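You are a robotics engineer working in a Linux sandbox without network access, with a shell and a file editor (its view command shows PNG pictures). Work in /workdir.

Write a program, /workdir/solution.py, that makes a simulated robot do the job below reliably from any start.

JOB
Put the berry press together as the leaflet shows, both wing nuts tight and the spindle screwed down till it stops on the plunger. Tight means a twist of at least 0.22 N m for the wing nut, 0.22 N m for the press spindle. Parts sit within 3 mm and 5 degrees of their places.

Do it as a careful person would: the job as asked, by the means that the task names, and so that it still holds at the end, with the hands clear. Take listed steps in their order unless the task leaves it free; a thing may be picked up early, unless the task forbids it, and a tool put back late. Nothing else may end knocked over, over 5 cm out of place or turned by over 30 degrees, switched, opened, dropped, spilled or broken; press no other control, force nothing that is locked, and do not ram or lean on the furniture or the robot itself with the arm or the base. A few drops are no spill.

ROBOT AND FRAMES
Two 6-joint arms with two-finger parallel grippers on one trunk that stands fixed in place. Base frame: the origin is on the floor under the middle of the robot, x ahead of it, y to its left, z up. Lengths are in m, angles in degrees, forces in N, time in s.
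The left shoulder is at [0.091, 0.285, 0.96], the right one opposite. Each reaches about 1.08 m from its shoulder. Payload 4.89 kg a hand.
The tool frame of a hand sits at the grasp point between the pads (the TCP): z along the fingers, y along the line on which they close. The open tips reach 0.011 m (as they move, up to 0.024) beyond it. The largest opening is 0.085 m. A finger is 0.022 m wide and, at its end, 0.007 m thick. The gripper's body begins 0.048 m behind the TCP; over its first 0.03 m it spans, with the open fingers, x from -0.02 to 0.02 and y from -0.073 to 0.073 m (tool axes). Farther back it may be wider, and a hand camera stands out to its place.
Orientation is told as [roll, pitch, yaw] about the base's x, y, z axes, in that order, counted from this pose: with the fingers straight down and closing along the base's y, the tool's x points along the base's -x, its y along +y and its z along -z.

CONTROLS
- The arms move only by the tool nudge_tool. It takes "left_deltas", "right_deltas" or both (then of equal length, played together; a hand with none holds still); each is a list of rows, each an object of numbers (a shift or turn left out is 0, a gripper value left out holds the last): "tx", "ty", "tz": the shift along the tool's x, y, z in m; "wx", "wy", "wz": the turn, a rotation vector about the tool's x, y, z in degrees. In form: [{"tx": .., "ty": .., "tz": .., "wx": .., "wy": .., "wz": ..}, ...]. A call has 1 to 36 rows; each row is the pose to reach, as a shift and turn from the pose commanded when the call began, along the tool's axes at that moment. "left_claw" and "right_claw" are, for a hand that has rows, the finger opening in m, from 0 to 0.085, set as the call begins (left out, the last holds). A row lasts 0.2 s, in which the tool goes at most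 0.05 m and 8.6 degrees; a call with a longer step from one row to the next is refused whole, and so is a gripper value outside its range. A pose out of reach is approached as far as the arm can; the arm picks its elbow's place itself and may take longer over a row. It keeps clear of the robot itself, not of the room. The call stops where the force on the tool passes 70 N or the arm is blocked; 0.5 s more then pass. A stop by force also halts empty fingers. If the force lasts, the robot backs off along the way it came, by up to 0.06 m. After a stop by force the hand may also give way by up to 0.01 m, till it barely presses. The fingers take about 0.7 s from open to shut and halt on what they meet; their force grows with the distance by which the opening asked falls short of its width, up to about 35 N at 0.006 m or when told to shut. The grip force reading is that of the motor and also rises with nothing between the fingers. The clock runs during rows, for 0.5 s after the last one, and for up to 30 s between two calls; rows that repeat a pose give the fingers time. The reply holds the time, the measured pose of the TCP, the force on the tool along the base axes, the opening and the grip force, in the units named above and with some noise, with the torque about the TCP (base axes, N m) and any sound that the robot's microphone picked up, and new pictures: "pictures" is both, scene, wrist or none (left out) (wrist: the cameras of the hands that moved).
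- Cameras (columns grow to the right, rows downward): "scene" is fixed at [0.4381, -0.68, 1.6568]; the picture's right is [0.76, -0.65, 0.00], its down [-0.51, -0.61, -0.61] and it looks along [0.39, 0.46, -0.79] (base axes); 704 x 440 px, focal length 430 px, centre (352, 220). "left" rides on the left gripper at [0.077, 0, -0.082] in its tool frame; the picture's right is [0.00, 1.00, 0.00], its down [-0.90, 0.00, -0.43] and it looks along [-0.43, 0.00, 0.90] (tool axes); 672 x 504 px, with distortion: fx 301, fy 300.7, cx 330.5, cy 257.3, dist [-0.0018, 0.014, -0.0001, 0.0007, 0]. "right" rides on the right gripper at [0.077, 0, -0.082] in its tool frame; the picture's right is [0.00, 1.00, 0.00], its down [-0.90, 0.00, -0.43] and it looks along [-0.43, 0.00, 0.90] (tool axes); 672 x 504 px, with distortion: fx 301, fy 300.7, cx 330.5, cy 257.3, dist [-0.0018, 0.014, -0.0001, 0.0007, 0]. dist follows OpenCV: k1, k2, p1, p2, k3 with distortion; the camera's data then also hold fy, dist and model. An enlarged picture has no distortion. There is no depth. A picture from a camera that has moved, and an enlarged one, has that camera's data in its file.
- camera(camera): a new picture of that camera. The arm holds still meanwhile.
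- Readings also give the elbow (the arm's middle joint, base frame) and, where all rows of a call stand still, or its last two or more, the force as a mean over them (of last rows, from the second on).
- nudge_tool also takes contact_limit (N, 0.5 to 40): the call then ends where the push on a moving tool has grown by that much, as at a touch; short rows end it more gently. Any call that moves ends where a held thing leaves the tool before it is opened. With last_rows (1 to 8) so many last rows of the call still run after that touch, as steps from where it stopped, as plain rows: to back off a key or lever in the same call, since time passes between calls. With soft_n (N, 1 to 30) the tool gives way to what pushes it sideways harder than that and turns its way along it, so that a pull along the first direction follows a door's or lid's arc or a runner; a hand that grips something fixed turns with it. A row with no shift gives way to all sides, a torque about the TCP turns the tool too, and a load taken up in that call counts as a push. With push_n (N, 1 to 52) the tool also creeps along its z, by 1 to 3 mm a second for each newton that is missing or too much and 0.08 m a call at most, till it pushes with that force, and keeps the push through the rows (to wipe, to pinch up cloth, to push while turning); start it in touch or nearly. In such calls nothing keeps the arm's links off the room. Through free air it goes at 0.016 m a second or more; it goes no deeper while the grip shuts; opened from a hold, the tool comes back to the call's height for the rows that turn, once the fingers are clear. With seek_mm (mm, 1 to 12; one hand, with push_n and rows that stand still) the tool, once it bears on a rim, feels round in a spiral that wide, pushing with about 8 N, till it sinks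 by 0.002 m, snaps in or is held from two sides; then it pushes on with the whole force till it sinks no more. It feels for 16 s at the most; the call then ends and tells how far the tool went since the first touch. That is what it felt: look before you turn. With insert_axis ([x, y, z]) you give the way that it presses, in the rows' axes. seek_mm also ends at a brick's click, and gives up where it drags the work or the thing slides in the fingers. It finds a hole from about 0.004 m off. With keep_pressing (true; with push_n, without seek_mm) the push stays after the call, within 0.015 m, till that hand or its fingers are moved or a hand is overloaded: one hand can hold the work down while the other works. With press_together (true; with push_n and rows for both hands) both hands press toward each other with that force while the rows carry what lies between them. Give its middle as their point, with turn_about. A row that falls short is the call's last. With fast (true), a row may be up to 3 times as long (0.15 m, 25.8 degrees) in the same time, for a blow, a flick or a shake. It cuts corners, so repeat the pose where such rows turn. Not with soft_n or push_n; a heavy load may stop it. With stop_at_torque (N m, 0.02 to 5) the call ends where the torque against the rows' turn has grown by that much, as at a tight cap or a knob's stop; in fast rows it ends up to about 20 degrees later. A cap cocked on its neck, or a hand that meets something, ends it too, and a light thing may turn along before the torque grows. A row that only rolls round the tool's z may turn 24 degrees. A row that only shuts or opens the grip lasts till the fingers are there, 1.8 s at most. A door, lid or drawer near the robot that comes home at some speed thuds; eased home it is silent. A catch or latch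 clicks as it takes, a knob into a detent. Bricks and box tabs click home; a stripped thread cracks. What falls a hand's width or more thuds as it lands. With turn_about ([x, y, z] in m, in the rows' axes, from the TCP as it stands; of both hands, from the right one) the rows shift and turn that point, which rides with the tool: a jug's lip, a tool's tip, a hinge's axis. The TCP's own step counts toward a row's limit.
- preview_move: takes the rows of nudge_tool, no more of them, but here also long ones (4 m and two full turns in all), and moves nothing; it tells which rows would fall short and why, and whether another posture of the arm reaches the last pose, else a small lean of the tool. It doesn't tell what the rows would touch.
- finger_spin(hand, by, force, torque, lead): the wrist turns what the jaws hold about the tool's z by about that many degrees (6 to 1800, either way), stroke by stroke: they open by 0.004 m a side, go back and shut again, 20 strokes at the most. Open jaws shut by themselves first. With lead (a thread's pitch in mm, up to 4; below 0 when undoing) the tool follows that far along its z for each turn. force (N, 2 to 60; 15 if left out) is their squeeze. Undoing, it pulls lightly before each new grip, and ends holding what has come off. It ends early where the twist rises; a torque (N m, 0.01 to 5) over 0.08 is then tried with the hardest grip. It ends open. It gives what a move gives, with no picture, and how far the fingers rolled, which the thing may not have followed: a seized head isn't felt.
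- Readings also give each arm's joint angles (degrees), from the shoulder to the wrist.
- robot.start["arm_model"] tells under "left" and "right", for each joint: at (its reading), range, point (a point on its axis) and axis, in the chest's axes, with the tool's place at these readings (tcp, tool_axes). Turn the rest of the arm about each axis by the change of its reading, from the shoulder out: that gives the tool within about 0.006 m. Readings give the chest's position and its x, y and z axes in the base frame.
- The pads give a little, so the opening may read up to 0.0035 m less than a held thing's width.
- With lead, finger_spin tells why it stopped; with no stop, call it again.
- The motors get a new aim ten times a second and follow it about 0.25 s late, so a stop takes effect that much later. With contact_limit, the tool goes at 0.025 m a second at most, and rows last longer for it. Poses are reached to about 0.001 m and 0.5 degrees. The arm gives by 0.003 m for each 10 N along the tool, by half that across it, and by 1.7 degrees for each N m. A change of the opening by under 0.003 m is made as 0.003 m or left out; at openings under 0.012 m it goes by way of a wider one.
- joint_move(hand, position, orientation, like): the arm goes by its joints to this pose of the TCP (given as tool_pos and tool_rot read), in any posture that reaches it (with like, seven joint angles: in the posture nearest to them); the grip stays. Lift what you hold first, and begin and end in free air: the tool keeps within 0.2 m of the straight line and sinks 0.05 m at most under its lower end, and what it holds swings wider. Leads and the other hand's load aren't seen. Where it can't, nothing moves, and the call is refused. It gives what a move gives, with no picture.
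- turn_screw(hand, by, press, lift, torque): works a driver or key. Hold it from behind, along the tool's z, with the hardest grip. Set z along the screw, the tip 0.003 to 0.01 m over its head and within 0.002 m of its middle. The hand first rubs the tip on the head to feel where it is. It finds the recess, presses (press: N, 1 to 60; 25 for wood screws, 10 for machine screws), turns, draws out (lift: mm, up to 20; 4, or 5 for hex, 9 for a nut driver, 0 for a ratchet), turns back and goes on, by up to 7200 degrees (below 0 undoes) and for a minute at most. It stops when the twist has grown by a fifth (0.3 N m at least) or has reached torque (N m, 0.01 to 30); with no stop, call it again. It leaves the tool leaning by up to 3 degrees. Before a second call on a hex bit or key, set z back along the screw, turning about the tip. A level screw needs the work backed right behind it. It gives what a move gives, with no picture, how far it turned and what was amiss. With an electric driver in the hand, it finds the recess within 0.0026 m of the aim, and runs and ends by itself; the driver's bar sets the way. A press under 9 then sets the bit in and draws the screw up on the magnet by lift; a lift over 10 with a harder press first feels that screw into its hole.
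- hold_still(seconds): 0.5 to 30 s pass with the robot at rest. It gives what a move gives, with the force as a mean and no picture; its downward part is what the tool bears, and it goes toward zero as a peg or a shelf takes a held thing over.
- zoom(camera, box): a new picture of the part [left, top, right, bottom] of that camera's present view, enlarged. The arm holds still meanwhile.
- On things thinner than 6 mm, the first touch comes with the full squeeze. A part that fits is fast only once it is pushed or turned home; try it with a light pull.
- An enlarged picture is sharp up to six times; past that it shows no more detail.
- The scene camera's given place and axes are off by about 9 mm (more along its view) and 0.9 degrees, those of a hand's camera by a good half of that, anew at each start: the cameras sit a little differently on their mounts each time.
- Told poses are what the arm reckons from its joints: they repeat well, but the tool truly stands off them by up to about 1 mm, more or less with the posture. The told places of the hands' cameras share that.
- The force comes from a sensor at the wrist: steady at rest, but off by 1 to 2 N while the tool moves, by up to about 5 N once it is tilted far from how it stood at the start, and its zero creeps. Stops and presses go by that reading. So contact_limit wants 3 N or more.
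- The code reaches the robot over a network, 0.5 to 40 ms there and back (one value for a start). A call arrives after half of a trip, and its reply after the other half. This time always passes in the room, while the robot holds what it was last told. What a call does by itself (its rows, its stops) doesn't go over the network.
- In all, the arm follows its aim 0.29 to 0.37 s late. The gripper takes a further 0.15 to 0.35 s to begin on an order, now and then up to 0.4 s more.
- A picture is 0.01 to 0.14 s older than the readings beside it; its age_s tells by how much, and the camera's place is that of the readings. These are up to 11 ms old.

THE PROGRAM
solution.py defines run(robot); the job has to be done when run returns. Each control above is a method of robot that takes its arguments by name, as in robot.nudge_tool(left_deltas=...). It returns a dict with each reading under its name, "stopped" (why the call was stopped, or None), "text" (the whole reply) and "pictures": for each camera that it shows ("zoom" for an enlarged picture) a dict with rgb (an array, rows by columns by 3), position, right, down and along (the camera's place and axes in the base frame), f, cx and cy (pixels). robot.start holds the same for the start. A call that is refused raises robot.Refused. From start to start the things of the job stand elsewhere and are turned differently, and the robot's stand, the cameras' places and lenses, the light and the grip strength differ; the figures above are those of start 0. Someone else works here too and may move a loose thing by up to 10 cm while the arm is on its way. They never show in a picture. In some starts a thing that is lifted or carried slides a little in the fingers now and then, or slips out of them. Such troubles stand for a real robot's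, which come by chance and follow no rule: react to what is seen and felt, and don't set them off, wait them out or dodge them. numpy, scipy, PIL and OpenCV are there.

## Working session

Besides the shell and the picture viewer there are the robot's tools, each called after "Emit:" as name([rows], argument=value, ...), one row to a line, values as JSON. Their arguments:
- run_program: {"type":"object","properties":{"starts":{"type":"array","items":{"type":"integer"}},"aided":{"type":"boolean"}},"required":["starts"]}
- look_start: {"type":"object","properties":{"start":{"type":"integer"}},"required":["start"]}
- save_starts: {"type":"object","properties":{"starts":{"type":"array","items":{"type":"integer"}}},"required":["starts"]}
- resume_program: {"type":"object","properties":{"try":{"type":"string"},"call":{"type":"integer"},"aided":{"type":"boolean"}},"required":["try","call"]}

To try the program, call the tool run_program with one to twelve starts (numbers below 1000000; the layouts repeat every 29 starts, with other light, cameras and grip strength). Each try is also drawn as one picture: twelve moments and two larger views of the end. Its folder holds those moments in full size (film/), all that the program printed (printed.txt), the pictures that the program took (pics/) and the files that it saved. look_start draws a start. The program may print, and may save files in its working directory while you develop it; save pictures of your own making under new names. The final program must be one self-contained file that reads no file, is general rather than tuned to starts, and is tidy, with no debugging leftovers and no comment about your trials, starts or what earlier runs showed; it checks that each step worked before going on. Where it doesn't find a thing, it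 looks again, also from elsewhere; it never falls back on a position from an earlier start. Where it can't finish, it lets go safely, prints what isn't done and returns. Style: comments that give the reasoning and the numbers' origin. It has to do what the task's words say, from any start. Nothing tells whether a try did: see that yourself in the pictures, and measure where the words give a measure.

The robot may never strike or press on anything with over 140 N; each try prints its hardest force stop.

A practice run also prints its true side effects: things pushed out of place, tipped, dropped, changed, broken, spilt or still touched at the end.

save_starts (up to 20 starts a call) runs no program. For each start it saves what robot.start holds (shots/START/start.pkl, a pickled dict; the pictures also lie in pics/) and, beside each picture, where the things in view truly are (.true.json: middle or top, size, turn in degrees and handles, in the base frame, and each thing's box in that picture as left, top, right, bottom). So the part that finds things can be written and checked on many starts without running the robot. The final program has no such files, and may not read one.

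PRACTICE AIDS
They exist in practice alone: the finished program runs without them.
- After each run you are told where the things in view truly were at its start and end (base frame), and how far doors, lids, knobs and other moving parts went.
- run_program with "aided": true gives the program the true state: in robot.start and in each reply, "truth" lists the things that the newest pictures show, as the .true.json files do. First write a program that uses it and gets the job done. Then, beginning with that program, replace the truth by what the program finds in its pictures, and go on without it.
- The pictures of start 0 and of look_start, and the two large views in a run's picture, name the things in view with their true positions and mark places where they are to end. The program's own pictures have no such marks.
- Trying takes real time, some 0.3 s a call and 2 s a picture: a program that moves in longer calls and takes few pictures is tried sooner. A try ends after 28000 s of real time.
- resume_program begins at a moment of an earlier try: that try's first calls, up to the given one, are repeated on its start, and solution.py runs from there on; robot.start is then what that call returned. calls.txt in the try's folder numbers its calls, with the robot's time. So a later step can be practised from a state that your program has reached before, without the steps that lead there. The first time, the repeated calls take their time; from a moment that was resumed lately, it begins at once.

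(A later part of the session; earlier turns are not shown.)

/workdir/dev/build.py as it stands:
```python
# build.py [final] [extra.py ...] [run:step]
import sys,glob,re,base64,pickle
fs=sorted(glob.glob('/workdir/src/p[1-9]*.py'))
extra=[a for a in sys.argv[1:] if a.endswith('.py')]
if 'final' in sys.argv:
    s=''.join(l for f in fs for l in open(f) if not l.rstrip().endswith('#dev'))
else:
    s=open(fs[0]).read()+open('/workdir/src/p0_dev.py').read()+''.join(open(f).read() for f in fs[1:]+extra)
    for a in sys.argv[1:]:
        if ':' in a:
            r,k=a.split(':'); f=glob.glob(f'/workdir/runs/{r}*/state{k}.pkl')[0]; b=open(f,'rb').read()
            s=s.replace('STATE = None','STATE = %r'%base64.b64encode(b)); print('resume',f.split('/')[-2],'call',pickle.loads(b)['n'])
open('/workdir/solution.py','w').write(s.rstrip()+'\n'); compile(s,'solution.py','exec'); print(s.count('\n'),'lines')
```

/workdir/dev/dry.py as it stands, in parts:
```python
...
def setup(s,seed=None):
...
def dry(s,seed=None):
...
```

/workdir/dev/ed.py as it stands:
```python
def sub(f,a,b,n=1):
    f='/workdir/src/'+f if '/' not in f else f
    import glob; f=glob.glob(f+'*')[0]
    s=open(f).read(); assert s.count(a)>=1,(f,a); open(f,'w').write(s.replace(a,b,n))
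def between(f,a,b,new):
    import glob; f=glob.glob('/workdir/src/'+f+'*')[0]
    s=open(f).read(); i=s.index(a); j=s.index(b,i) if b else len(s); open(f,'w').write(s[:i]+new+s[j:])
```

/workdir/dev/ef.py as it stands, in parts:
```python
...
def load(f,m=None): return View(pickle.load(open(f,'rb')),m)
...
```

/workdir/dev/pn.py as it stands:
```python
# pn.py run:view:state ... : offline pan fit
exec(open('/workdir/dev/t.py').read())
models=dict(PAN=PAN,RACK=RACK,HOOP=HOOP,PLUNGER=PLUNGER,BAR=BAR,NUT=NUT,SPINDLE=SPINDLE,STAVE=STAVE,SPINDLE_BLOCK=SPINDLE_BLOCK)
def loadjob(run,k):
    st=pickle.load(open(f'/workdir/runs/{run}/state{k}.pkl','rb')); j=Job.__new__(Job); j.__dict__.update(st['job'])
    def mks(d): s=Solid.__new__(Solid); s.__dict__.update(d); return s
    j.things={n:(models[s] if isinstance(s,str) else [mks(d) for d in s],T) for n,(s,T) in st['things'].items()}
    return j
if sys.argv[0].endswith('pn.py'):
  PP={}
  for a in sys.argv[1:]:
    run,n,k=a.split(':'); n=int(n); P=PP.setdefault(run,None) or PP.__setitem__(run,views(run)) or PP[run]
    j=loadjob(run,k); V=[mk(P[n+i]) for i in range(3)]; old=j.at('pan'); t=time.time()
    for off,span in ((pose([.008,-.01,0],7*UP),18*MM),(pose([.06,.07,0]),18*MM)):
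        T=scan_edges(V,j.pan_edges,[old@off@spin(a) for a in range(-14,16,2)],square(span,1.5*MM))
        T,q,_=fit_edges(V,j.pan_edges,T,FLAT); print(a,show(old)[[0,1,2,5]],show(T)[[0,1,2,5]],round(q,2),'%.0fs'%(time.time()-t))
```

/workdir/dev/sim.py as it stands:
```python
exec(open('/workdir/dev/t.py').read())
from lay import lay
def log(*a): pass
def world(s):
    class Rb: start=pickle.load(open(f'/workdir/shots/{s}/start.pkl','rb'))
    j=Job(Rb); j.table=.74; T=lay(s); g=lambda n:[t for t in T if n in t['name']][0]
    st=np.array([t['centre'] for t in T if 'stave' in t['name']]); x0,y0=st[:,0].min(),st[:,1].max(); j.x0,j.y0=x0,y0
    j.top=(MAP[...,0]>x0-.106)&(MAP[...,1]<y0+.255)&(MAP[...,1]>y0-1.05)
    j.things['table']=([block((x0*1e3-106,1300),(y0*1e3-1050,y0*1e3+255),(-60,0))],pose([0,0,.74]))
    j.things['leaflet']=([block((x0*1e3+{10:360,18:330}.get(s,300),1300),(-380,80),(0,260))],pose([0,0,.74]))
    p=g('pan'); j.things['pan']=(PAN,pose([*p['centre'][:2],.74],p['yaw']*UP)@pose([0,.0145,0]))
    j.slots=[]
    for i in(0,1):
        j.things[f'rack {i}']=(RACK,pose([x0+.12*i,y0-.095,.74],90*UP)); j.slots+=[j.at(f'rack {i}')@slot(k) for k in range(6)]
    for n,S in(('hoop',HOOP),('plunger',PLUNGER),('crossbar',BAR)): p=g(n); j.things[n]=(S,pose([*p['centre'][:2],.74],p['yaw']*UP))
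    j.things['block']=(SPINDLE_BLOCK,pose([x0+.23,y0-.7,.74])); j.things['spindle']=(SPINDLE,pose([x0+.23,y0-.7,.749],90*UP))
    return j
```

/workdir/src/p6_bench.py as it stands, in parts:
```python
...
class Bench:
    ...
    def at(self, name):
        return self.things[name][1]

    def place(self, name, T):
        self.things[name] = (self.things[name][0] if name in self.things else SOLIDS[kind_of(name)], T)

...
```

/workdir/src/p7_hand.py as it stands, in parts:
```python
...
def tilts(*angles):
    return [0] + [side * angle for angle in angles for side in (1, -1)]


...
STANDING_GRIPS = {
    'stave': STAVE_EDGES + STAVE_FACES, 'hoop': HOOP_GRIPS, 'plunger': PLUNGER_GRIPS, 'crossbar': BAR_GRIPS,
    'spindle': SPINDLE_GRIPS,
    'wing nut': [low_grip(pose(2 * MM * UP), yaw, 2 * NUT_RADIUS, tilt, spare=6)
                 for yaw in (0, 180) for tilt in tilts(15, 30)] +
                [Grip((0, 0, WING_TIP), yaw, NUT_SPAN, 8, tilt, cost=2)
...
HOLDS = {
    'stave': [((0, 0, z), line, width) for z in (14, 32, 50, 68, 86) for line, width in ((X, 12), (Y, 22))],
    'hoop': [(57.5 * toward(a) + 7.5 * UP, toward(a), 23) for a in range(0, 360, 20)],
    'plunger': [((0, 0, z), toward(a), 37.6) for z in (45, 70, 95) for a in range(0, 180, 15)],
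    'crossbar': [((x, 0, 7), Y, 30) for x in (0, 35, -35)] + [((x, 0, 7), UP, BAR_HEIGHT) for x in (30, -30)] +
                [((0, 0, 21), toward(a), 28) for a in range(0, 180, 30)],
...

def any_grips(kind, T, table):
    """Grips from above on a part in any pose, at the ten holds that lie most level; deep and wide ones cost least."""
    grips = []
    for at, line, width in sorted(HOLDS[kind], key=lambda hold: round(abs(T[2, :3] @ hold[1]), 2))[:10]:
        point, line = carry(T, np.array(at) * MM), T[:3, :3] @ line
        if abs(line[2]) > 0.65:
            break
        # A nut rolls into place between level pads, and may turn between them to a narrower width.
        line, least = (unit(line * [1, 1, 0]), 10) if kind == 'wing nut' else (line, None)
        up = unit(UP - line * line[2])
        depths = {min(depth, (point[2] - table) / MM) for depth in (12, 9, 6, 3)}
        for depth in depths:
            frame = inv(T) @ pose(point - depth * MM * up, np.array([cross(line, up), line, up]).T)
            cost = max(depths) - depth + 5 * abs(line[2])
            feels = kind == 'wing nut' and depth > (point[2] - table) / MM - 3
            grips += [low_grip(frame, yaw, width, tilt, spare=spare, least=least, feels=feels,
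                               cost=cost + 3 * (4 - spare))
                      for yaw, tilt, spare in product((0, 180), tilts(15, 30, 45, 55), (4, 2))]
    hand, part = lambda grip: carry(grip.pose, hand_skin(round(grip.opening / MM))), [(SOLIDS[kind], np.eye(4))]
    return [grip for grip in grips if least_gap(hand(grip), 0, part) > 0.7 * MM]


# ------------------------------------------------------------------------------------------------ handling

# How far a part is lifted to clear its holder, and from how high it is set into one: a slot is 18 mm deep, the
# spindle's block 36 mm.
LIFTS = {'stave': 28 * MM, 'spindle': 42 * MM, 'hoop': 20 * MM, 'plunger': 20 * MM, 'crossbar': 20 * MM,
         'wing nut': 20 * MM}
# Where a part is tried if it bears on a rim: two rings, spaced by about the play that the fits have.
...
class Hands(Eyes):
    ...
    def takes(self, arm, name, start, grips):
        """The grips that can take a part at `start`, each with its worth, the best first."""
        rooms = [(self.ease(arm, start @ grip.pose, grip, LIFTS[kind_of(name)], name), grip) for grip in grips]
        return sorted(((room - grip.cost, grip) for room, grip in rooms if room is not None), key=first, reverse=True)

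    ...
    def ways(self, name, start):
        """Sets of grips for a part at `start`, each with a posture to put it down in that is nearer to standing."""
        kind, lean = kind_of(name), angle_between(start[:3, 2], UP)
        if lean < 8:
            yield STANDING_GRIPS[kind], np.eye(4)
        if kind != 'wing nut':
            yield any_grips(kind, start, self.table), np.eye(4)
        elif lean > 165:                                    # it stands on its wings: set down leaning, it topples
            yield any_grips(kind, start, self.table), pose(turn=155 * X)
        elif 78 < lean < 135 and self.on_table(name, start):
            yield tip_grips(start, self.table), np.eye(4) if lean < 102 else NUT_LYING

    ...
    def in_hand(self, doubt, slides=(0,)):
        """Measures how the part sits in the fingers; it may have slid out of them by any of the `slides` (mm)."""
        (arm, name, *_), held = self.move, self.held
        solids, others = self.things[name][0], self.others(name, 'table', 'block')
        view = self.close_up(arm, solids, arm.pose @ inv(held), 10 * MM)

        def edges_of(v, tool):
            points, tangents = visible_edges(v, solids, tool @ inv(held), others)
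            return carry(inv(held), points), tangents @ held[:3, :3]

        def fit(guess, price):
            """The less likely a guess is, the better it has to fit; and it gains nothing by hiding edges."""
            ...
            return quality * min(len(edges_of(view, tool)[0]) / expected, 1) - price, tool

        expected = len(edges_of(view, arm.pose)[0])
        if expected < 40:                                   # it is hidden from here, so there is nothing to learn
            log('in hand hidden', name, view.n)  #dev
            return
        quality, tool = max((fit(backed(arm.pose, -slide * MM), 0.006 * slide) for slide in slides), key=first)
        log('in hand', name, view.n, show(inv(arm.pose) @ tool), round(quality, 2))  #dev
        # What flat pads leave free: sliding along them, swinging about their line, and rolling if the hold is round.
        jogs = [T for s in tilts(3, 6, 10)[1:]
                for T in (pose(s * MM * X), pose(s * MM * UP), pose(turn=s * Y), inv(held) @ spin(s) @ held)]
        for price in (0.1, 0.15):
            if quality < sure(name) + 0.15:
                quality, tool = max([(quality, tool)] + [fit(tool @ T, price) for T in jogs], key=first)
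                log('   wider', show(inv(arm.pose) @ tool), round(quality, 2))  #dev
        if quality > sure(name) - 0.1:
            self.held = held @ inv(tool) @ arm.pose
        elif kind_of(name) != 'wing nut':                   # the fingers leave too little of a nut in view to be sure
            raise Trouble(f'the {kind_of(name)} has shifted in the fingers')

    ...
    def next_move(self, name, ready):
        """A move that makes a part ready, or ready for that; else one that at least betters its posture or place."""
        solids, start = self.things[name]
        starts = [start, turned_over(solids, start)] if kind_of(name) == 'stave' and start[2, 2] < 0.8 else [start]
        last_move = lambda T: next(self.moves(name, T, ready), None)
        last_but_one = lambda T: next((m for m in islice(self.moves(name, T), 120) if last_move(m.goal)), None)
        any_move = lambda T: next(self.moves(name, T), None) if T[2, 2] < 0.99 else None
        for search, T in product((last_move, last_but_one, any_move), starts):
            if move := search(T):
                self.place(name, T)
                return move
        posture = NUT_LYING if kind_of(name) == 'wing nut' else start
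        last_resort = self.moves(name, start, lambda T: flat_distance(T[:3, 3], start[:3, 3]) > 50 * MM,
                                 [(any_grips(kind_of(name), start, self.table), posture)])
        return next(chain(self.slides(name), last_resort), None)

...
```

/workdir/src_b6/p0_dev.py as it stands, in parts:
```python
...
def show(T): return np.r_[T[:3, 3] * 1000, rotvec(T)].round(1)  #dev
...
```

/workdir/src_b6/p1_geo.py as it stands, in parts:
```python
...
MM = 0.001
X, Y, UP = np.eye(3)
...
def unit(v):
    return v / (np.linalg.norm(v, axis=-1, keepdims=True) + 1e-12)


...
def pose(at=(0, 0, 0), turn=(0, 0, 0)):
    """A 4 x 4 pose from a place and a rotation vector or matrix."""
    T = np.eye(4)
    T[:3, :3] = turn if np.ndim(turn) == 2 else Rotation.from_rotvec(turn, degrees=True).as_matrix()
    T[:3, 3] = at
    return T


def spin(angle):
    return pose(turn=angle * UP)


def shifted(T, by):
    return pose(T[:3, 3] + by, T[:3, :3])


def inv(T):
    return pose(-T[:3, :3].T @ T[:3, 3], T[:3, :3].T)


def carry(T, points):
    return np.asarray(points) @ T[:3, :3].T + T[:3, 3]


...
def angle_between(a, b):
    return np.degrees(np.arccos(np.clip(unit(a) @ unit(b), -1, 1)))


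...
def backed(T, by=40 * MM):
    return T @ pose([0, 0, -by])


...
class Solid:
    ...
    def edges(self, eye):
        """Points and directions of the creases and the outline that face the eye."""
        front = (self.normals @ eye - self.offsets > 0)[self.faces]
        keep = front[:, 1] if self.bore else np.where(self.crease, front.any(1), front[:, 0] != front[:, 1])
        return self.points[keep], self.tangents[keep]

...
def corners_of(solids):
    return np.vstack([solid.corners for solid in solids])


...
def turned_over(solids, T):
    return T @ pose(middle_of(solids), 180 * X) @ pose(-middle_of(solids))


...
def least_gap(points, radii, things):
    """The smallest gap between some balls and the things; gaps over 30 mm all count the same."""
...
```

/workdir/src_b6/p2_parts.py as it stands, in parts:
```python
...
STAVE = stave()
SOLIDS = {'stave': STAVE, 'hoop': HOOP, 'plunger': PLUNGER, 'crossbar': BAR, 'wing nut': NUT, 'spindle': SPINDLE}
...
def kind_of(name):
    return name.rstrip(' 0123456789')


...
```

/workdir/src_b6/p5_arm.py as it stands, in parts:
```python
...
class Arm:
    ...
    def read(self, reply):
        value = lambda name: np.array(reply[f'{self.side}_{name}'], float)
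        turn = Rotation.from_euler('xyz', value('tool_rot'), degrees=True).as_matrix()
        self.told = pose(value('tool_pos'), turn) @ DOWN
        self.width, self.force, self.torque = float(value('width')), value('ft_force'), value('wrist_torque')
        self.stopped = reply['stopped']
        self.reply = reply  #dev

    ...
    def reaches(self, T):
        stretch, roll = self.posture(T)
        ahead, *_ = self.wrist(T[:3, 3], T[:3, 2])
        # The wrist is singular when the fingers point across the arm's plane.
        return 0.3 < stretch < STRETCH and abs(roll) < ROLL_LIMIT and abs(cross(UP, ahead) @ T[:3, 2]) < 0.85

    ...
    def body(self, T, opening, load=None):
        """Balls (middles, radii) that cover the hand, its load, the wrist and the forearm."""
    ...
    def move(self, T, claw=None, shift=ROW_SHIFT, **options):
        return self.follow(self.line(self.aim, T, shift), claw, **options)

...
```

```bash
cd /workdir; for r in 037_start2029 037_start2006; do echo "== $r"; grep -E "^(STEP|FORCED|inspect|hunt|MISHAP|TAKE|short|refit|no route|in hand|   wider)" runs/$r/log.txt | awk '/^STEP 3/{p=1} p' | sed 's/array//g; s/  */ /g' | cut -c1-175 ; done
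```

```text
== 037_start2029
STEP 3 call 106 real 244
TAKE right stave 2 [701. 136.4 748.4 0. 0. 90.7] -> [733.4 -99.2 780.4 0. 0. 118.5] grip [ -0. 0. 100. 127.3 127.3 -0. ] 0.02 tilt 0
refit stave 2 47 [700.2 135.3 748.2 0. 0. 89.9] moved [-0.9 -1.1 -0.3] 0.95
in hand stave 2 48 [ 0.3 0.3 0.5 0.3 -0.1 0.1] 0.9
FORCED DROP stave 2 [717. 91.6 785.1 -0.3 0.1 86.6] r_pan 245
MISHAP stave 3 0 call 117 forced drop 
hunt stave 2 52 6 (0.35, ([733.4, -99.2, 780.4])) (0.94, ([727. , 94.7, 774.5])) (-0.28, ([811.4, -47.4, 753.4])) (-0.29, ([ 821.9, -143.6, 929.8]))
inspect stave 2 58 6 [727. 94.7 774.5] [727.8 91.8 773.8 77.2 -46.9 16.5] tilt 90 0.42 pos 0.92
inspect stave 2 64 6 [733.4 -99.2 780.4] [733. -98.3 797.9 0.3 -0.6 117.6] tilt 1 0.02 pos 0.00
hunt stave 2 70 14 (0.35, ([733.4, -99.2, 780.4])) (0.93, ([693.5, -1.1, 773.3])) (-0.09, ([705.8, 61.9, 825.8])) (-0.22, ([732.9, 88.6, 749.5]))
inspect stave 2 84 6 [693.5 -1.1 773.3] [727.1 92.4 772.5 84.3 58.2 -84.3] tilt 90 0.92 pos 0.89
TAKE right stave 2 [727.1 92.4 772.5 84.3 58.2 -84.3] -> [ 660. -290. 740.4 0. 0. 120. ] grip [ -14.7 -0. 88. -142.8 0. -109.6] 0.03 tilt 15
refit stave 2 90 [726.8 91.1 771.7 84.8 57.7 -84.8] moved [-0.3 -1.3 -0.8] 0.79
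in hand stave 2 91 [-0.1 0.5 0.2 0.3 0.3 0.4] 0.9
in hand stave 2 92 [-0.4 0.1 0.6 -0.2 0. -0.1] 0.96
short -1.3
refit stave 2 93 [ 660.2 -290.2 739.2 0.1 -0. 119.9] moved [ 0.2 -0.2 -1.2] 0.98
TAKE right stave 2 [ 660.2 -290.2 739.2 0.1 -0. 119.9] -> [733.4 -98.9 780.4 0. 0. 118.5] grip [ -0. 0. 100. 127.3 127.3 -0. ] 0.02 tilt 0
refit stave 2 94 [ 660.8 -290.8 739.1 0.1 -0. 120.2] moved [ 0.6 -0.6 -0.1] 0.9
in hand stave 2 95 [ 0.4 -0.2 0.3 0.2 -0.1 0.1] 0.96
in hand stave 2 96 [ 0.1 -0. -0. -0.1 0.2 -0. ] 0.98
short -1.4
refit stave 2 97 [732.2 -99.6 780.3 0.3 0.7 118.5] moved [-1.2 -0.7 -0.2] 0.96
STEP 4 call 242 real 628
TAKE right stave 3 [700.6 174.4 748.4 0. 0. 90.7] -> [ 712.2 -119.1 780.4 0. 0. 148.5] grip [ -0. 0. 100. 127.3 127.3 -0. ] 0.02 tilt 0
refit stave 3 98 [699.9 173.4 748.2 0. 0. 89.8] moved [-0.7 -1. -0.3] 0.97
in hand stave 3 99 [-0.2 0.7 0.4 0.3 -0.3 0. ] 0.91
FORCED DROP stave 3 [669.3 -56. 805.6 -0.1 0. 147.4] r_pan 130
MISHAP stave 4 0 call 252 forced drop 
hunt stave 3 103 6 (0.35, ([ 712.2, -119.1, 780.4])) (0.57, ([677.8, -46.5, 839.9])) (-0.27, ([ 670.2, -278.9, 947.7])) (-0.29, ([706.7, 149.4, 745.2]))
inspect stave 3 109 6 [677.8 -46.5 839.9] [674.5 -43.7 740.3 0.4 -0.3 141.6] tilt 0 0.78 pos 0.86
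TAKE right stave 3 [674.5 -43.7 740.3 0.4 -0.3 141.6] -> [ 712.1 -119.1 780.4 0. 0. 148.5] grip [ -0. 0. 100. 127.3 127.3 -0. ] 0.02 tilt 0
refit stave 3 115 [674.3 -43.4 740. 0.4 -0.3 142.5] moved [-0.2 0.3 -0.3] 0.95
in hand stave 3 116 [ 0.2 -0.4 0.4 -0.2 -0.2 0.1] 0.89
in hand stave 3 117 [ 0. -0.1 -0.1 -0. 0.2 -0. ] 0.96
short -0.6
refit stave 3 118 [ 711. -120.1 780.3 0.3 0.9 148.8] moved [-1.1 -1. -0.2] 0.95
STEP 5 call 300 real 764
TAKE right stave 4 [700.1 212.4 748.4 0. 0. 90.7] -> [ 703.8 -147.2 780.4 0. 0. 178.5] grip [ -0. 2.4 99.8 122. 122. -10.7] 0.02 tilt 10
refit stave 4 119 [700. 211.6 748.1 0. 0. 89.8] moved [-0.2 -0.8 -0.4] 1.0
in hand stave 4 120 [ 0.3 0.2 0.5 0.3 -0.3 -0.1] 0.91
FORCED DROP stave 4 [754.9 15.4 791. 1.1 3.3 135.2] r_pan 166
MISHAP stave 5 0 call 310 forced drop 
hunt stave 4 124 6 (0.35, ([ 703.8, -147.2, 780.4])) (0.98, ([662.2, -59.6, 751. ])) (-0.25, ([ 696.1, -131.3, 744.6])) (-0.29, ([ 877.3, -138.2, 749.1]))
inspect stave 4 130 6 [662.2 -59.6 751. ] [661.8 -59.3 751.6 44.4 98.9 97.9] tilt 90 0.74 pos 1.00
MISHAP stave 5 1 call 345 the stave could not be brought to hand 
hunt stave 4 151 6 (0.35, ([ 703.8, -147.2, 780.4])) (0.71, ([736.8, 6.9, 754.1])) (-0.27, ([716.4, 51.3, 749.7])) (-0.3, ([819. , -74.3, 745.9]))
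inspect stave 4 157 6 [736.8 6.9 754.1] [736.6 6.6 751.1 -44.4 -98.1 98.7] tilt 90 0.71 pos 1.00
MISHAP stave 5 2 call 396 the stave could not be brought to hand 
hunt stave 4 166 6 (0.35, ([ 703.8, -147.2, 780.4])) (0.71, ([738.3, 6.2, 750.9])) (-0.28, ([715.9, 66.9, 753.2])) (-0.3, ([ 824.6, -219.4, 745.9]))
inspect stave 4 172 6 [738.3 6.2 750.9] [661.6 -59.5 751.8 -84.4 38.1 -38. ] tilt 90 0.75 pos 1.00
MISHAP stave 5 3 call 427 the stave could not be brought to hand 
STEP 6 call 427 real 1098
TAKE right stave 6 [822.1 61.7 748.4 0. 0. 90.7] -> [ 710.7 -175.7 780.4 0. 0. 28.5] grip [ -0. 2.4 99.8 122. 122. -10.7] 0.02 tilt 10
refit stave 6 178 [820.1 59.5 748.1 0. 0. 89.9] moved [-1.9 -2.2 -0.3] 0.96
in hand stave 6 179 [ 0.1 0. 0.4 0.1 -0.3 0. ] 0.91
FORCED DROP stave 6 [ 711.5 -198.8 825.9 0.1 -0.3 26.6] r_pan 70
MISHAP stave 6 0 call 438 forced drop 
hunt stave 6 183 6 (0.35, ([ 710.7, -175.7, 780.4])) (0.77, ([ 675.5, -297.3, 752.6])) (0.24, ([659.4, -66.1, 772.4])) (-0.23, ([ 688.7, -386.9, 850.8]))
inspect stave 6 189 5 [ 675.5 -297.3 752.6] [ 671.3 -298.3 750.8 -105.2 -57.1 117.7] tilt 90 0.5 pos 0.72
inspect stave 6 194 6 [ 710.7 -175.7 780.4] [ 711.4 -174.9 780.5 0.1 0.3 121.4] tilt 0 0.02 pos 0.00
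inspect stave 6 200 6 [659.4 -66.1 772.4] [733.6 5.6 753.3 -26.4 -93.7 111.8] tilt 78 0.44 pos 0.18
hunt stave 6 206 14 (0.35, ([ 710.7, -175.7, 780.4])) (0.63, ([ 674.4, -299.7, 747.3])) (0.5, ([658.9, -59.3, 770.8])) (-0.26, ([ 654.3, -220. , 854.3]))
inspect stave 6 220 5 [ 674.4 -299.7 747.3] [ 671.4 -298.3 750.5 43.1 -79.2 -13.7] tilt 90 0.51 pos 0.62
inspect stave 6 225 6 [658.9 -59.3 770.8] [735.4 5. 755.2 76.7 -36.3 -39.2] tilt 83 0.47 pos 0.48
inspect stave 6 231 6 [ 710.7 -175.7 780.4] [ 708.4 -175.3 771.2 0.3 0.5 28. ] tilt 1 0.02 pos 0.00
MISHAP stave 6 1 call 562 the stave was not found 
hunt stave 6 252 6 (0.35, ([ 710.7, -175.7, 780.4])) (0.76, ([ 673.9, -296.6, 750.9])) (0.26, ([660.4, -68.3, 769.7])) (-0.22, ([ 687.7, -386.3, 850.1]))
inspect stave 6 258 5 [ 673.9 -296.6 750.9] [ 671. -297. 746.6 15.9 -88.9 15. ] tilt 90 0.68 pos 0.56
TAKE right stave 6 [ 671. -297. 746.6 15.9 -88.9 15. ] -> [ 660. -290. 740.4 0. 0. -60. ] grip [ 20.5 -0. 70. 0. -105.1 0. ] 0.03 tilt 15
refit stave 6 263 [ 671.5 -296.5 745.8 16. -88.9 15.1] moved [ 0.5 0.5 -0.8] 0.83
in hand stave 6 264 [-0.4 0.4 0.6 0.2 0.2 0.2] 0.98
in hand stave 6 265 [-0.3 0.2 1. 0.1 0. -0.1] 0.97
short -1.8
refit stave 6 266 [ 661. -291.9 739.2 -0.4 -0.5 -59.9] moved [ 1. -1.9 -1.3] 0.91
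TAKE right stave 6 [ 661. -291.9 739.2 -0.4 -0.5 -59.9] -> [ 710.7 -175.9 780.4 -0. -0. -151.4] grip [ -0. -0. 100. -127.3 127.3 0. ] 0.02 tilt 1
refit stave 6 267 [ 661.4 -292.5 739.1 -0.4 -0.5 -60.5] moved [ 0.4 -0.6 -0.1] 0.82
in hand stave 6 268 [-0. 0.6 0.2 -0.2 -0.2 0.2] 0.94
in hand stave 6 269 [ 0.1 -0.1 -0. -0. 0.3 0. ] 1.0
short -1.7
refit stave 6 270 [ 709.9 -174.9 780.6 -0.1 0.7 -151.5] moved [-0.8 1. 0.2] 0.96
== 037_start2006
STEP 3 call 104 real 234
TAKE right stave 2 [750. 35.1 748. 0. 0. 90.2] -> [ 810.1 -233.1 780. 0. 0. 124.1] grip [ -0. 0. 100. 127.3 127.3 -0. ] 0.02 tilt 0
refit stave 2 47 [750.7 35.9 747.8 0. 0. 89.4] moved [ 0.6 0.8 -0.2] 0.91
in hand stave 2 48 [ 0.7 0.4 0.2 -0.2 -0.3 0.4] 0.65
 wider [ 0.3 1.1 0.6 0.7 -0.2 2.7] 0.72
FORCED DROP stave 2 [ 787.3 -107.5 808. -0.3 0.2 114.4] r_pan 181
MISHAP stave 3 0 call 115 forced drop 
hunt stave 2 52 6 (0.35, ([ 810.1, -233.1, 780. ])) (0.9, ([ 785.7, -108.1, 739.7])) (-0.11, ([873.6, 64.8, 774.1])) (-0.21, ([876. , -9.3, 736.5]))
inspect stave 2 58 6 [ 785.7 -108.1 739.7] [ 787. -108. 739.8 0.1 -0. 117. ] tilt 0 0.67 pos 0.99
TAKE right stave 2 [ 787. -108. 739.8 0.1 -0. 117. ] -> [ 810.1 -232.8 780. 0. 0. 124.2] grip [ -0. 0. 100. 127.3 127.3 -0. ] 0.02 tilt 0
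refit stave 2 64 [ 786.4 -107.9 739.4 0.1 -0. 117.8] moved [-0.7 0.1 -0.4] 0.96
in hand stave 2 65 [-0. 0.2 0.4 0.1 -0.3 0.4] 0.69
in hand stave 2 66 [-0.2 0.1 0.1 -0. 0.3 0.1] 0.66
 wider [-0.5 0.8 0.4 0.9 0.4 3. ] 0.7
short 15.1
short 14.0
short 14.3
short 14.3
short 14.6
short 14.4
short 14.4
short 14.2
short 13.9
short 12.8
short 13.4
short 13.1
short 15.8
MISHAP stave 3 1 call 212 the stave would not go into its place 
in hand stave 2 67 [-0.2 0.3 -0.2 -0.1 -0.2 -0.1] 0.62
 wider [-0.2 0.3 -0.2 -0.1 -0.2 -0.1] 0.62
 wider [-0.2 0.3 -0.2 -0.1 -0.2 -0.1] 0.62
short -2.3
hunt stave 2 83 6 (0.35, ([ 786.4, -107.9, 739.4])) (0.89, ([ 783.4, -112. , 740.2])) (-0.11, ([867. , 98. , 851.1])) (-0.24, ([ 884.5, -161.8, 754.8]))
inspect stave 2 89 6 [ 783.4 -112. 740.2] [ 785.4 -109. 740.4 -0.3 -0.2 -60.2] tilt 0 0.62 pos 0.99
TAKE right stave 2 [ 785.4 -109. 740.4 -0.3 -0.2 -60.2] -> [ 810.2 -232.9 780. 0. 0. -55.8] grip [ -0. -0. 100. -127.3 127.3 0. ] 0.02 tilt 0
refit stave 2 95 [ 784.5 -109.4 740.1 -0.3 -0.2 -59.9] moved [-0.9 -0.4 -0.4] 0.88
in hand stave 2 96 [ 0.1 0.7 0.5 0.1 -0.6 0.5] 0.84
in hand stave 2 97 [-0.3 -0. 0.5 0. 0.3 0.2] 0.85
short -1.2
refit stave 2 98 [ 807.8 -233.8 779.9 -1.1 -0.4 -55.8] moved [-2.5 -0.9 -0.1] 0.94
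STEP 4 call 285 real 624
TAKE right stave 3 [749.9 73.1 748. 0. 0. 90.2] -> [ 791.1 -255. 780. 0. 0. 154.2] grip [ -0. 0. 100. 127.3 127.3 -0. ] 0.02 tilt 0
refit stave 3 99 [750.5 74.1 747.8 0. 0. 89.4] moved [ 0.6 1. -0.3] 0.92
in hand stave 3 100 [ 0.4 0. 0.3 -0.3 -0.3 0.5] 0.7
FORCED DROP stave 3 [763.1 -82.5 790.4 -0. -0.4 112.2] r_pan 212
MISHAP stave 4 0 call 295 forced drop 
hunt stave 3 104 6 (0.35, ([ 791.1, -255. , 780. ])) (0.41, ([757.7, -94. , 746.2])) (-0.13, ([857.2, 93.8, 860.5])) (-0.24, ([852.1, 43.2, 752.5]))
inspect stave 3 110 6 [757.7 -94. 746.2] [760.8 -93.1 746.3 65.7 -71.9 64.6] tilt 90 0.72 pos 0.72
TAKE right stave 3 [ 751.1 -192.6 745.4 -73.2 -65.8 -73.3] -> [750.2 -40.9 748. 0. 0. -89.8] grip [ 19.5 0. 79.3 166.6 -0. -68.2] 0.03 tilt 45
refit stave 3 116 [ 750.5 -193.2 744.7 -72.9 -66.1 -72.9] moved [-0.6 -0.5 -0.7] 0.94
in hand stave 3 117 [ 0.1 0.7 0.6 0.4 0. -0. ] 0.93
in hand stave 3 118 [ 0.3 -0.1 0. 0.2 -0.2 0.1] 0.9
short -1.3
refit stave 3 119 [749.9 -38.5 747.2 0.3 0.9 -89.2] moved [-0.3 2.4 -0.9] 0.98
TAKE right stave 3 [749.9 -38.5 747.2 0.3 0.9 -89.2] -> [ 791. -255.1 780. 0. 0. -25.8] grip [ -0. -0. 100. -127.3 127.3 0. ] 0.02 tilt 1
refit stave 3 120 [750.2 -39. 747. 0.3 0.9 -90.1] moved [ 0.2 -0.4 -0.2] 0.83
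in hand stave 3 121 [ 0.1 0.2 0.3 -0.1 -0.6 0.4] 0.75
in hand stave 3 122 [0.3 0.6 1. 0.5 0.2 0.1] 0.99
short -1.3
refit stave 3 123 [ 789.5 -257. 779.8 -0.7 -0. -25.7] moved [-1.6 -1.9 -0.2] 0.98
STEP 5 call 362 real 786
TAKE right stave 4 [749.8 111.1 748. 0. 0. 90.2] -> [ 785.5 -283.9 780. 0. 0. 4.2] grip [ -0. 0. 100. 127.3 127.3 -0. ] 0.02 tilt 0
refit stave 4 124 [750.3 112.1 747.8 0. 0. 89.4] moved [ 0.5 1. -0.3] 0.93
in hand stave 4 125 [ 0.3 -0. 0.2 -0.3 -0.5 0.4] 0.68
FORCED DROP stave 4 [ 754.2 -286.4 808. -0. -0. 7.5] r_pan 88
MISHAP stave 5 0 call 372 forced drop 
hunt stave 4 129 6 (0.35, ([ 785.5, -283.9, 780. ])) (0.77, ([ 853.1, -283.5, 783.3])) (-0.28, ([ 863.6, -275.7, 778.4])) (-0.17, ([ 713.6, -496.9, 949.3]))
inspect stave 4 135 6 [ 853.1 -283.5 783.3] [ 855. -285.3 784.4 -1.8 -67.9 0.6] tilt 68 0.61 pos 0.99
inspect stave 4 141 6 [ 785.5 -283.9 780. ] [ 854.6 -285.5 784.5 99.5 -2.9 -148.6] tilt 68 0.64 pos 1.00
MISHAP stave 5 1 call 419 the stave could not be brought to hand 
hunt stave 4 162 6 (0.35, ([ 785.5, -283.9, 780. ])) (0.75, ([ 761.4, -285.6, 824. ])) (-0.3, ([ 903.5, -263.5, 750.7])) (-0.3, ([ 860.1, -352.2, 745. ]))
inspect stave 4 168 6 [ 761.4 -285.6 824. ] [ 854.9 -285.3 784.6 -1.8 -67.9 0.5] tilt 68 0.61 pos 0.99
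inspect stave 4 174 6 [ 785.5 -283.9 780. ] [ 854.7 -285.5 784.8 100.3 -2.7 -148.4] tilt 68 0.62 pos 1.00
MISHAP stave 5 2 call 483 the stave could not be brought to hand 
hunt stave 4 183 6 (0.35, ([ 785.5, -283.9, 780. ])) (0.76, ([ 762.3, -285.1, 827. ])) (-0.29, ([ 870.9, -170.3, 747.4])) (-0.3, ([ 888.4, -266.5, 745.4]))
inspect stave 4 189 6 [ 762.3 -285.1 827. ] [ 855. -285.3 784.4 100.3 -2.7 -148.7] tilt 68 0.57 pos 0.99
inspect stave 4 195 6 [ 785.5 -283.9 780. ] [ 854.8 -285.4 784.9 -1.7 -68.1 0.8] tilt 68 0.64 pos 0.99
MISHAP stave 5 3 call 527 the stave could not be brought to hand 
STEP 6 call 527 real 1296
TAKE right stave 5 [749.7 149.1 748. 0. 0. 90.2] -> [ 795.2 -311.4 780. 0. 0. 34.1] grip [ -0. 0. 100. 127.3 127.3 -0. ] 0.02 tilt 0
refit stave 5 201 [750.4 149.7 747.8 0. 0. 89.3] moved [ 0.8 0.6 -0.3] 0.88
in hand stave 5 202 [ 0.8 0.2 0.2 -0.5 -0.4 0.3] 0.75
FORCED DROP stave 5 [ 725.9 -321.6 805.5 -0. 0. 33. ] r_pan 123
MISHAP stave 6 0 call 538 forced drop 
hunt stave 5 206 6 (0.35, ([ 795.2, -311.4, 780. ])) (0.49, ([ 600.9, -356.3, 750.4])) (0.39, ([ 759.7, -282.1, 812.4])) (-0.16, ([ 680. , -528.1, 943.5]))
inspect stave 5 212 5 [ 600.9 -356.3 750.4] [ 600. -360.4 745.9 -6. 89.8 6.6] tilt 90 0.66 pos 0.55
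TAKE right stave 5 [ 600. -360.4 745.9 -6. 89.8 6.6] -> [ 710. -380. 740. 0. 0. 0.] grip [-20.8 0. 88. 0. 105.1 0. ] 0.03 tilt 15
refit stave 5 217 [ 599.8 -359.5 744.6 -6. 89.8 6.7] moved [-0.1 0.8 -1.3] 1.0
in hand stave 5 218 [ 0. 0.7 0.3 -0.3 -0.1 0.8] 0.98
in hand stave 5 219 [-0. 0.1 0.4 0.6 -0.4 0.2] 0.99
short -0.2
refit stave 5 220 [ 708.8 -380.6 739.7 0.7 0.5 -0.5] moved [-1.2 -0.6 -0.3] 0.98
TAKE right stave 5 [ 708.8 -380.6 739.7 0.7 0.5 -0.5] -> [ 795.1 -311.4 780. 0. 0. 34.1] grip [ -0. 0. 100. 127.3 127.3 -0. ] 0.02 tilt 1
refit stave 5 221 [ 707.2 -380.8 739.3 0.7 0.5 -1.2] moved [-1.6 -0.1 -0.4] 0.83
in hand stave 5 222 [ 0.2 0.4 0.2 -0.5 -1.1 0.5] 0.67
 wider [ 0. 1.7 0.4 0.1 -1.1 -2.2] 0.77
in hand stave 5 223 [0. 0.1 0.2 0.2 0.3 0.6] 0.76
short -1.4
refit stave 5 224 [ 794.5 -310.7 780.2 0.4 0.6 32.3] moved [-0.7 0.6 0.2] 0.96
STEP 7 call 600 real 1457
TAKE right stave 6 [870.6 -40.3 748. 0. 0. 90. ] -> [ 817.3 -330.6 780. 0. 0. 64.1] grip [ -0. 0. 100. 127.3 127.3 -0. ] 0.02 tilt 0
refit stave 6 225 [870.3 -39.8 747.8 0. 0. 89.6] moved [-0.3 0.5 -0.3] 0.97
in hand stave 6 226 [ 0. -0.1 0.2 -0.5 -0.3 0.3] 0.76
FORCED DROP stave 6 [807.1 -68.8 790.6 0.2 -0.5 88.5] r_pan 213
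MISHAP stave 7 0 call 610 forced drop 
hunt stave 6 230 6 (0.35, ([ 817.3, -330.6, 780. ])) (0.9, ([819.3, -65.5, 738.9])) (0.12, ([ 793.7, -225.5, 881.5])) (-0.09, ([774.6, 90.7, 749.5]))
inspect stave 6 236 6 [819.3 -65.5 738.9] [817. -66.2 739.4 0.2 0. -93.1] tilt 0 0.67 pos 1.00
TAKE right stave 6 [817. -66.2 739.4 0.2 0. -93.1] -> [ 817.2 -330.6 780. -0. -0. -115.9] grip [ -0. -0. 100. -127.3 127.3 0. ] 0.02 tilt 0
refit stave 6 242 [816.8 -65.5 739. 0.2 0. -91.3] moved [-0.2 0.6 -0.4] 0.82
in hand stave 6 243 [ 0.7 0.1 0.3 -0.1 -0.2 0.4] 0.72
in hand stave 6 244 [-0.2 0.2 -0.3 -1.1 1.2 0.1] 0.78
short -0.9
refit stave 6 245 [ 816.7 -330.7 779.8 -0.4 0.3 -115.9] moved [-0.5 -0.1 -0.2] 0.98
```

```bash
cd /workdir; python dev/build.py final; cat > dev/x_case.py <<'E'
import sys; sys.argv=['x']+sys.argv[1:]
exec(open('/workdir/dev/dry.py').read())
exec(open('/workdir/dev/pn.py').read().split('\n',2)[2])
def case(run,k,lay,name,v):
    j=setup(lay); s=loadjob(run,k); j.__dict__.update({a:b for a,b in s.__dict__.items()}); v=np.array(v)
    j.place(name,pose(v[:3]*MM,v[3:])); j.fallen[name]=j.at(name); return j
CASES=[('037_start2029',5,28,'stave 4',[661.8,-59.3,751.6,44.4,98.9,97.9]),('037_start2006',5,5,'stave 4',[855,-285.3,784.4,-1.8,-67.9,.6])]
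if len(sys.argv)==1:
  for c in CASES:
    j=case(*c); name=c[3]; T=j.at(name)
    for S in (T,turned_over(STAVE,T)):
      G=any_grips('stave',S,j.table)
      for arm in (j.right,j.left):
        R=[g for g in G if all(arm.reaches(U) for U in (S@g.pose,backed(S@g.pose),shifted(S@g.pose,.028*UP)))]
        gaps=[(max(min(j.gap(arm,U,g.opening,ignore=(name,'table')) for U in (S@g.pose,backed(S@g.pose,.02),backed(S@g.pose))),-1),g) for g in R]; gaps.sort(key=first,reverse=True)
        print(c[0],arm.side,len(G),len(R),len(j.takes(arm,name,S,G)))
        for gap,g in gaps[:3]:
            U=S@g.pose; print('    %.1f'%(gap*1e3),show(g.pose)[:3],'w',g.width,'tilt %.0f'%angle_between(U[:3,2],-UP),[(n,round(1e3*least_gap(*arm.body(U,g.opening),[t]),1)) for n,t in j.things.items() if n!=name and least_gap(*arm.body(U,g.opening),[t])<.002])
E
OMP_NUM_THREADS=1 timeout 200 python dev/x_case.py; python - <<'E'
import pickle,cv2,numpy as np
def views(run):
    out=[None]
    with open(f'/workdir/runs/{run}/views.pkl','rb') as f:
        while True:
            try: out.append(pickle.load(f))
            except EOFError: return out
A,B=views('037_start2029'),views('037_start2006')
ims=[cv2.resize(cv2.imdecode(p['jpg'],1),(480,360)) for p in (A[124],A[130],A[132],B[129],B[135],B[137])]
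cv2.imwrite('/workdir/v/a.png',np.vstack([np.hstack(ims[:3]),np.hstack(ims[3:])]))
E
```

```text
2153 lines
037_start2029 right 720 528 0
    -2.3 [-0.   24.23 80.01] w 0.012 tilt 30 [('pan', np.float64(-2.3))]
    -2.6 [ 0.   21.   65.77] w 0.012 tilt 15 [('pan', np.float64(-2.6))]
    -2.6 [-0.   18.   65.79] w 0.012 tilt 15 [('pan', np.float64(-2.6))]
037_start2029 left 720 720 0
    -1.8 [ 0.   24.32 91.61] w 0.012 tilt 30 [('stave 6', np.float64(-0.8))]
    -1.8 [ 0.   24.32 91.61] w 0.012 tilt 30 [('stave 6', np.float64(-0.8))]
    -2.0 [ 0.   21.32 91.63] w 0.012 tilt 30 [('pan', np.float64(2.0)), ('stave 6', np.float64(-2.0))]
037_start2029 right 720 528 0
    -2.3 [ -0.   -24.23  19.99] w 0.012 tilt 30 [('pan', np.float64(-2.3))]
    -2.6 [ -0.   -21.    34.23] w 0.012 tilt 15 [('pan', np.float64(-2.6))]
    -2.6 [ -0.   -18.    34.21] w 0.012 tilt 15 [('pan', np.float64(-2.6))]
037_start2029 left 720 720 0
    -1.8 [ -0.   -24.32   8.39] w 0.012 tilt 30 [('stave 6', np.float64(-0.8))]
    -1.8 [ -0.   -24.32   8.39] w 0.012 tilt 30 [('stave 6', np.float64(-0.8))]
    -2.0 [ -0.   -21.32   8.37] w 0.012 tilt 30 [('pan', np.float64(2.0)), ('stave 6', np.float64(-2.0))]
037_start2006 right 682 229 0
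    -1.5 [  5.36  -0.   103.63] w 0.022 tilt 55 [('stave 3', np.float64(-1.5))]
    -1.6 [  8.14  -0.   104.76] w 0.022 tilt 55 [('stave 3', np.float64(-1.6))]
    -1.7 [ 10.92  -0.   105.89] w 0.022 tilt 55 [('stave 3', np.float64(-1.7))]
037_start2006 left 682 80 0
    -1.5 [  5.36  -0.   103.63] w 0.022 tilt 55 [('stave 3', np.float64(-1.5))]
    -1.5 [  5.36   0.   103.63] w 0.022 tilt 55 [('stave 3', np.float64(-1.5))]
    -1.6 [  8.14  -0.   104.76] w 0.022 tilt 55 [('stave 3', np.float64(-1.6))]
037_start2006 right 682 229 0
    -1.5 [ 5.36 -0.   -3.63] w 0.022 tilt 55 [('stave 3', np.float64(-1.5))]
    -1.6 [ 8.14 -0.   -4.76] w 0.022 tilt 55 [('stave 3', np.float64(-1.6))]
    -1.7 [10.92 -0.   -5.89] w 0.022 tilt 55 [('stave 3', np.float64(-1.7))]
037_start2006 left 682 80 0
    -1.5 [ 5.36 -0.   -3.63] w 0.022 tilt 55 [('stave 3', np.float64(-1.5))]
    -1.5 [ 5.36  0.   -3.63] w 0.022 tilt 55 [('stave 3', np.float64(-1.5))]
    -1.6 [ 8.14  0.   -4.76] w 0.022 tilt 55 [('stave 3', np.float64(-1.6))]
```

View /workdir/v/a.png

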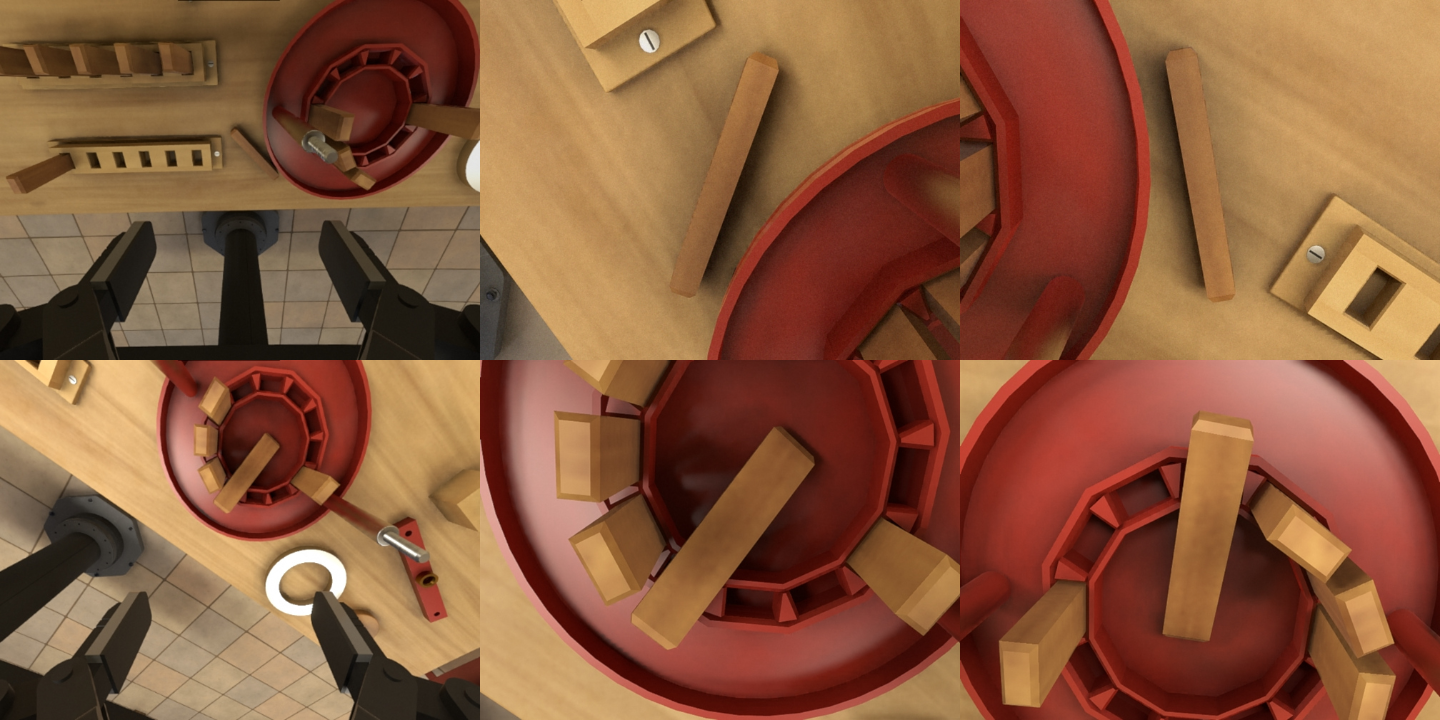

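```bash
cd /workdir; cp -r src src_b7; cat > /tmp/e.py <<'E'
exec(open('/workdir/dev/ed.py').read())
sub('p7','''def any_grips(kind, T, table):
    """Grips from above on a part in any pose, at the ten holds that lie most level; deep and wide ones cost least."""
    grips = []
    for at, line, width in sorted(HOLDS[kind], key=lambda hold: round(abs(T[2, :3] @ hold[1]), 2))[:10]:
        point, line = carry(T, np.array(at) * MM), T[:3, :3] @ line
        if abs(line[2]) > 0.65:
            break
        # A nut rolls into place between level pads, and may turn between them to a narrower width.
        line, least = (unit(line * [1, 1, 0]), 10) if kind == 'wing nut' else (line, None)
''','''def any_grips(kind, T, table, skew=0):
    """Grips from above on a part in any pose, at the ten holds that lie most level; deep and wide ones cost least.

    With `skew` the hand is swung by that angle about the part's own axis, and first meets two of its edges.
    """
    grips = []
    for at, line, width in sorted(HOLDS[kind], key=lambda hold: round(abs(T[2, :3] @ hold[1]), 2))[:10]:
        point, line, least = carry(T, np.array(at) * MM), (T @ spin(skew))[:3, :3] @ line, None
        if abs(line[2]) > 0.65:
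            break
        if skew:
            least, width = width - 4.5, np.ptp(carry(T, corners_of(SOLIDS[kind])) @ line) / MM
        if kind == 'wing nut':          # it rolls into place between level pads, and may turn to a narrower width
            line, least = unit(line * [1, 1, 0]), 10
''')
sub('p7','''    return [grip for grip in grips if least_gap(hand(grip), 0, part) > 0.7 * MM]
''','''    return [grip for grip in grips if least_gap(hand(grip), 0, part) > 0.7 * MM]


def grip_sets(kind, T, table):
    """Ever less sure sets of grips: a stave that lies close to something can still be taken with the hand aslant."""
    yield any_grips(kind, T, table)
    for skew in (8, 16, 24) if kind == 'stave' else ():
        yield any_grips(kind, T, table, skew) + any_grips(kind, T, table, -skew)
''')
sub('p7','''            yield any_grips(kind, start, self.table), np.eye(4)
''','''            yield from ((grips, np.eye(4)) for grips in grip_sets(kind, start, self.table))
''')
sub('p7',"[(any_grips(kind_of(name), start, self.table), posture)])","((grips, posture) for grips in grip_sets(kind_of(name), start, self.table)))")
sub('p7','''        # What flat pads leave free: sliding along them, swinging about their line, and rolling if the hold is round.
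        jogs = [T for s in tilts(3, 6, 10)[1:]
                for T in (pose(s * MM * X), pose(s * MM * UP), pose(turn=s * Y), inv(held) @ spin(s) @ held)]
''','''        # What flat pads leave free: sliding along them, swinging about their line, and rolling unless on flat sides.
        steps = tilts(3, 6, 10)[1:]
        jogs = [T for s in steps for T in (pose(s * MM * X), pose(s * MM * UP), pose(turn=s * Y))]
        if grip not in STANDING_GRIPS['stave']:
            jogs += [inv(held) @ spin(s) @ held for s in steps]
''')
sub('p7','''        (arm, name, *_), held = self.move, self.held
        solids, others''','''        (arm, name, grip, *_), held = self.move, self.held
        solids, others''')
E
python /tmp/e.py; cat > dev/x_case2.py <<'E'
import sys; K=int(sys.argv[1]); sys.argv=['x','-']
exec(open('/workdir/dev/x_case.py').read())
T0=Dry.take
def take(s,move,lift=True):
    U=s.at(move.name)@move.grip.pose
    print('   take',move.arm.side,'w %.1f open %.1f'%(move.grip.width*1e3,move.grip.opening*1e3),'tilt %.0f'%angle_between(U[:3,2],-UP),'side %.0f'%(90-angle_between(U[:3,1],UP)),show(move.grip.pose)[:3],'gap %.1f'%(1e3*s.gap(move.arm,U,move.grip.opening,ignore=(move.name,))),'->',show(move.goal),flush=True); T0(s,move,lift)
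Dry.take=take
c=CASES[K]; j=case(*c); t=time.time()
try: j.steps()[5][1](); print('ok',j.mv,'%.0fs'%(time.time()-t))
except Trouble as e: print('FAIL',e,'%.0fs'%(time.time()-t))
E
export OMP_NUM_THREADS=1; timeout 200 python dev/x_case2.py 0 > /tmp/a1 2>&1 & timeout 200 python dev/x_case2.py 1 > /tmp/a2 2>&1; wait; cat /tmp/a1 /tmp/a2
```

```text
   take right w 14.9 open 22.9 tilt 17 side -8 [ 3.34 23.76 87.87] gap 1.8 -> [701.92  60.38 748.45   0.     0.    90.67]
   take right w 12.0 open 20.0 tilt 0 side 0 [-0.    0.   99.99] gap 30.0 -> [ 703.83 -147.22  780.45    0.      0.    178.54]
ok ['rs', 'rs'] 4s
FAIL the stave could not be brought to hand 17s
```

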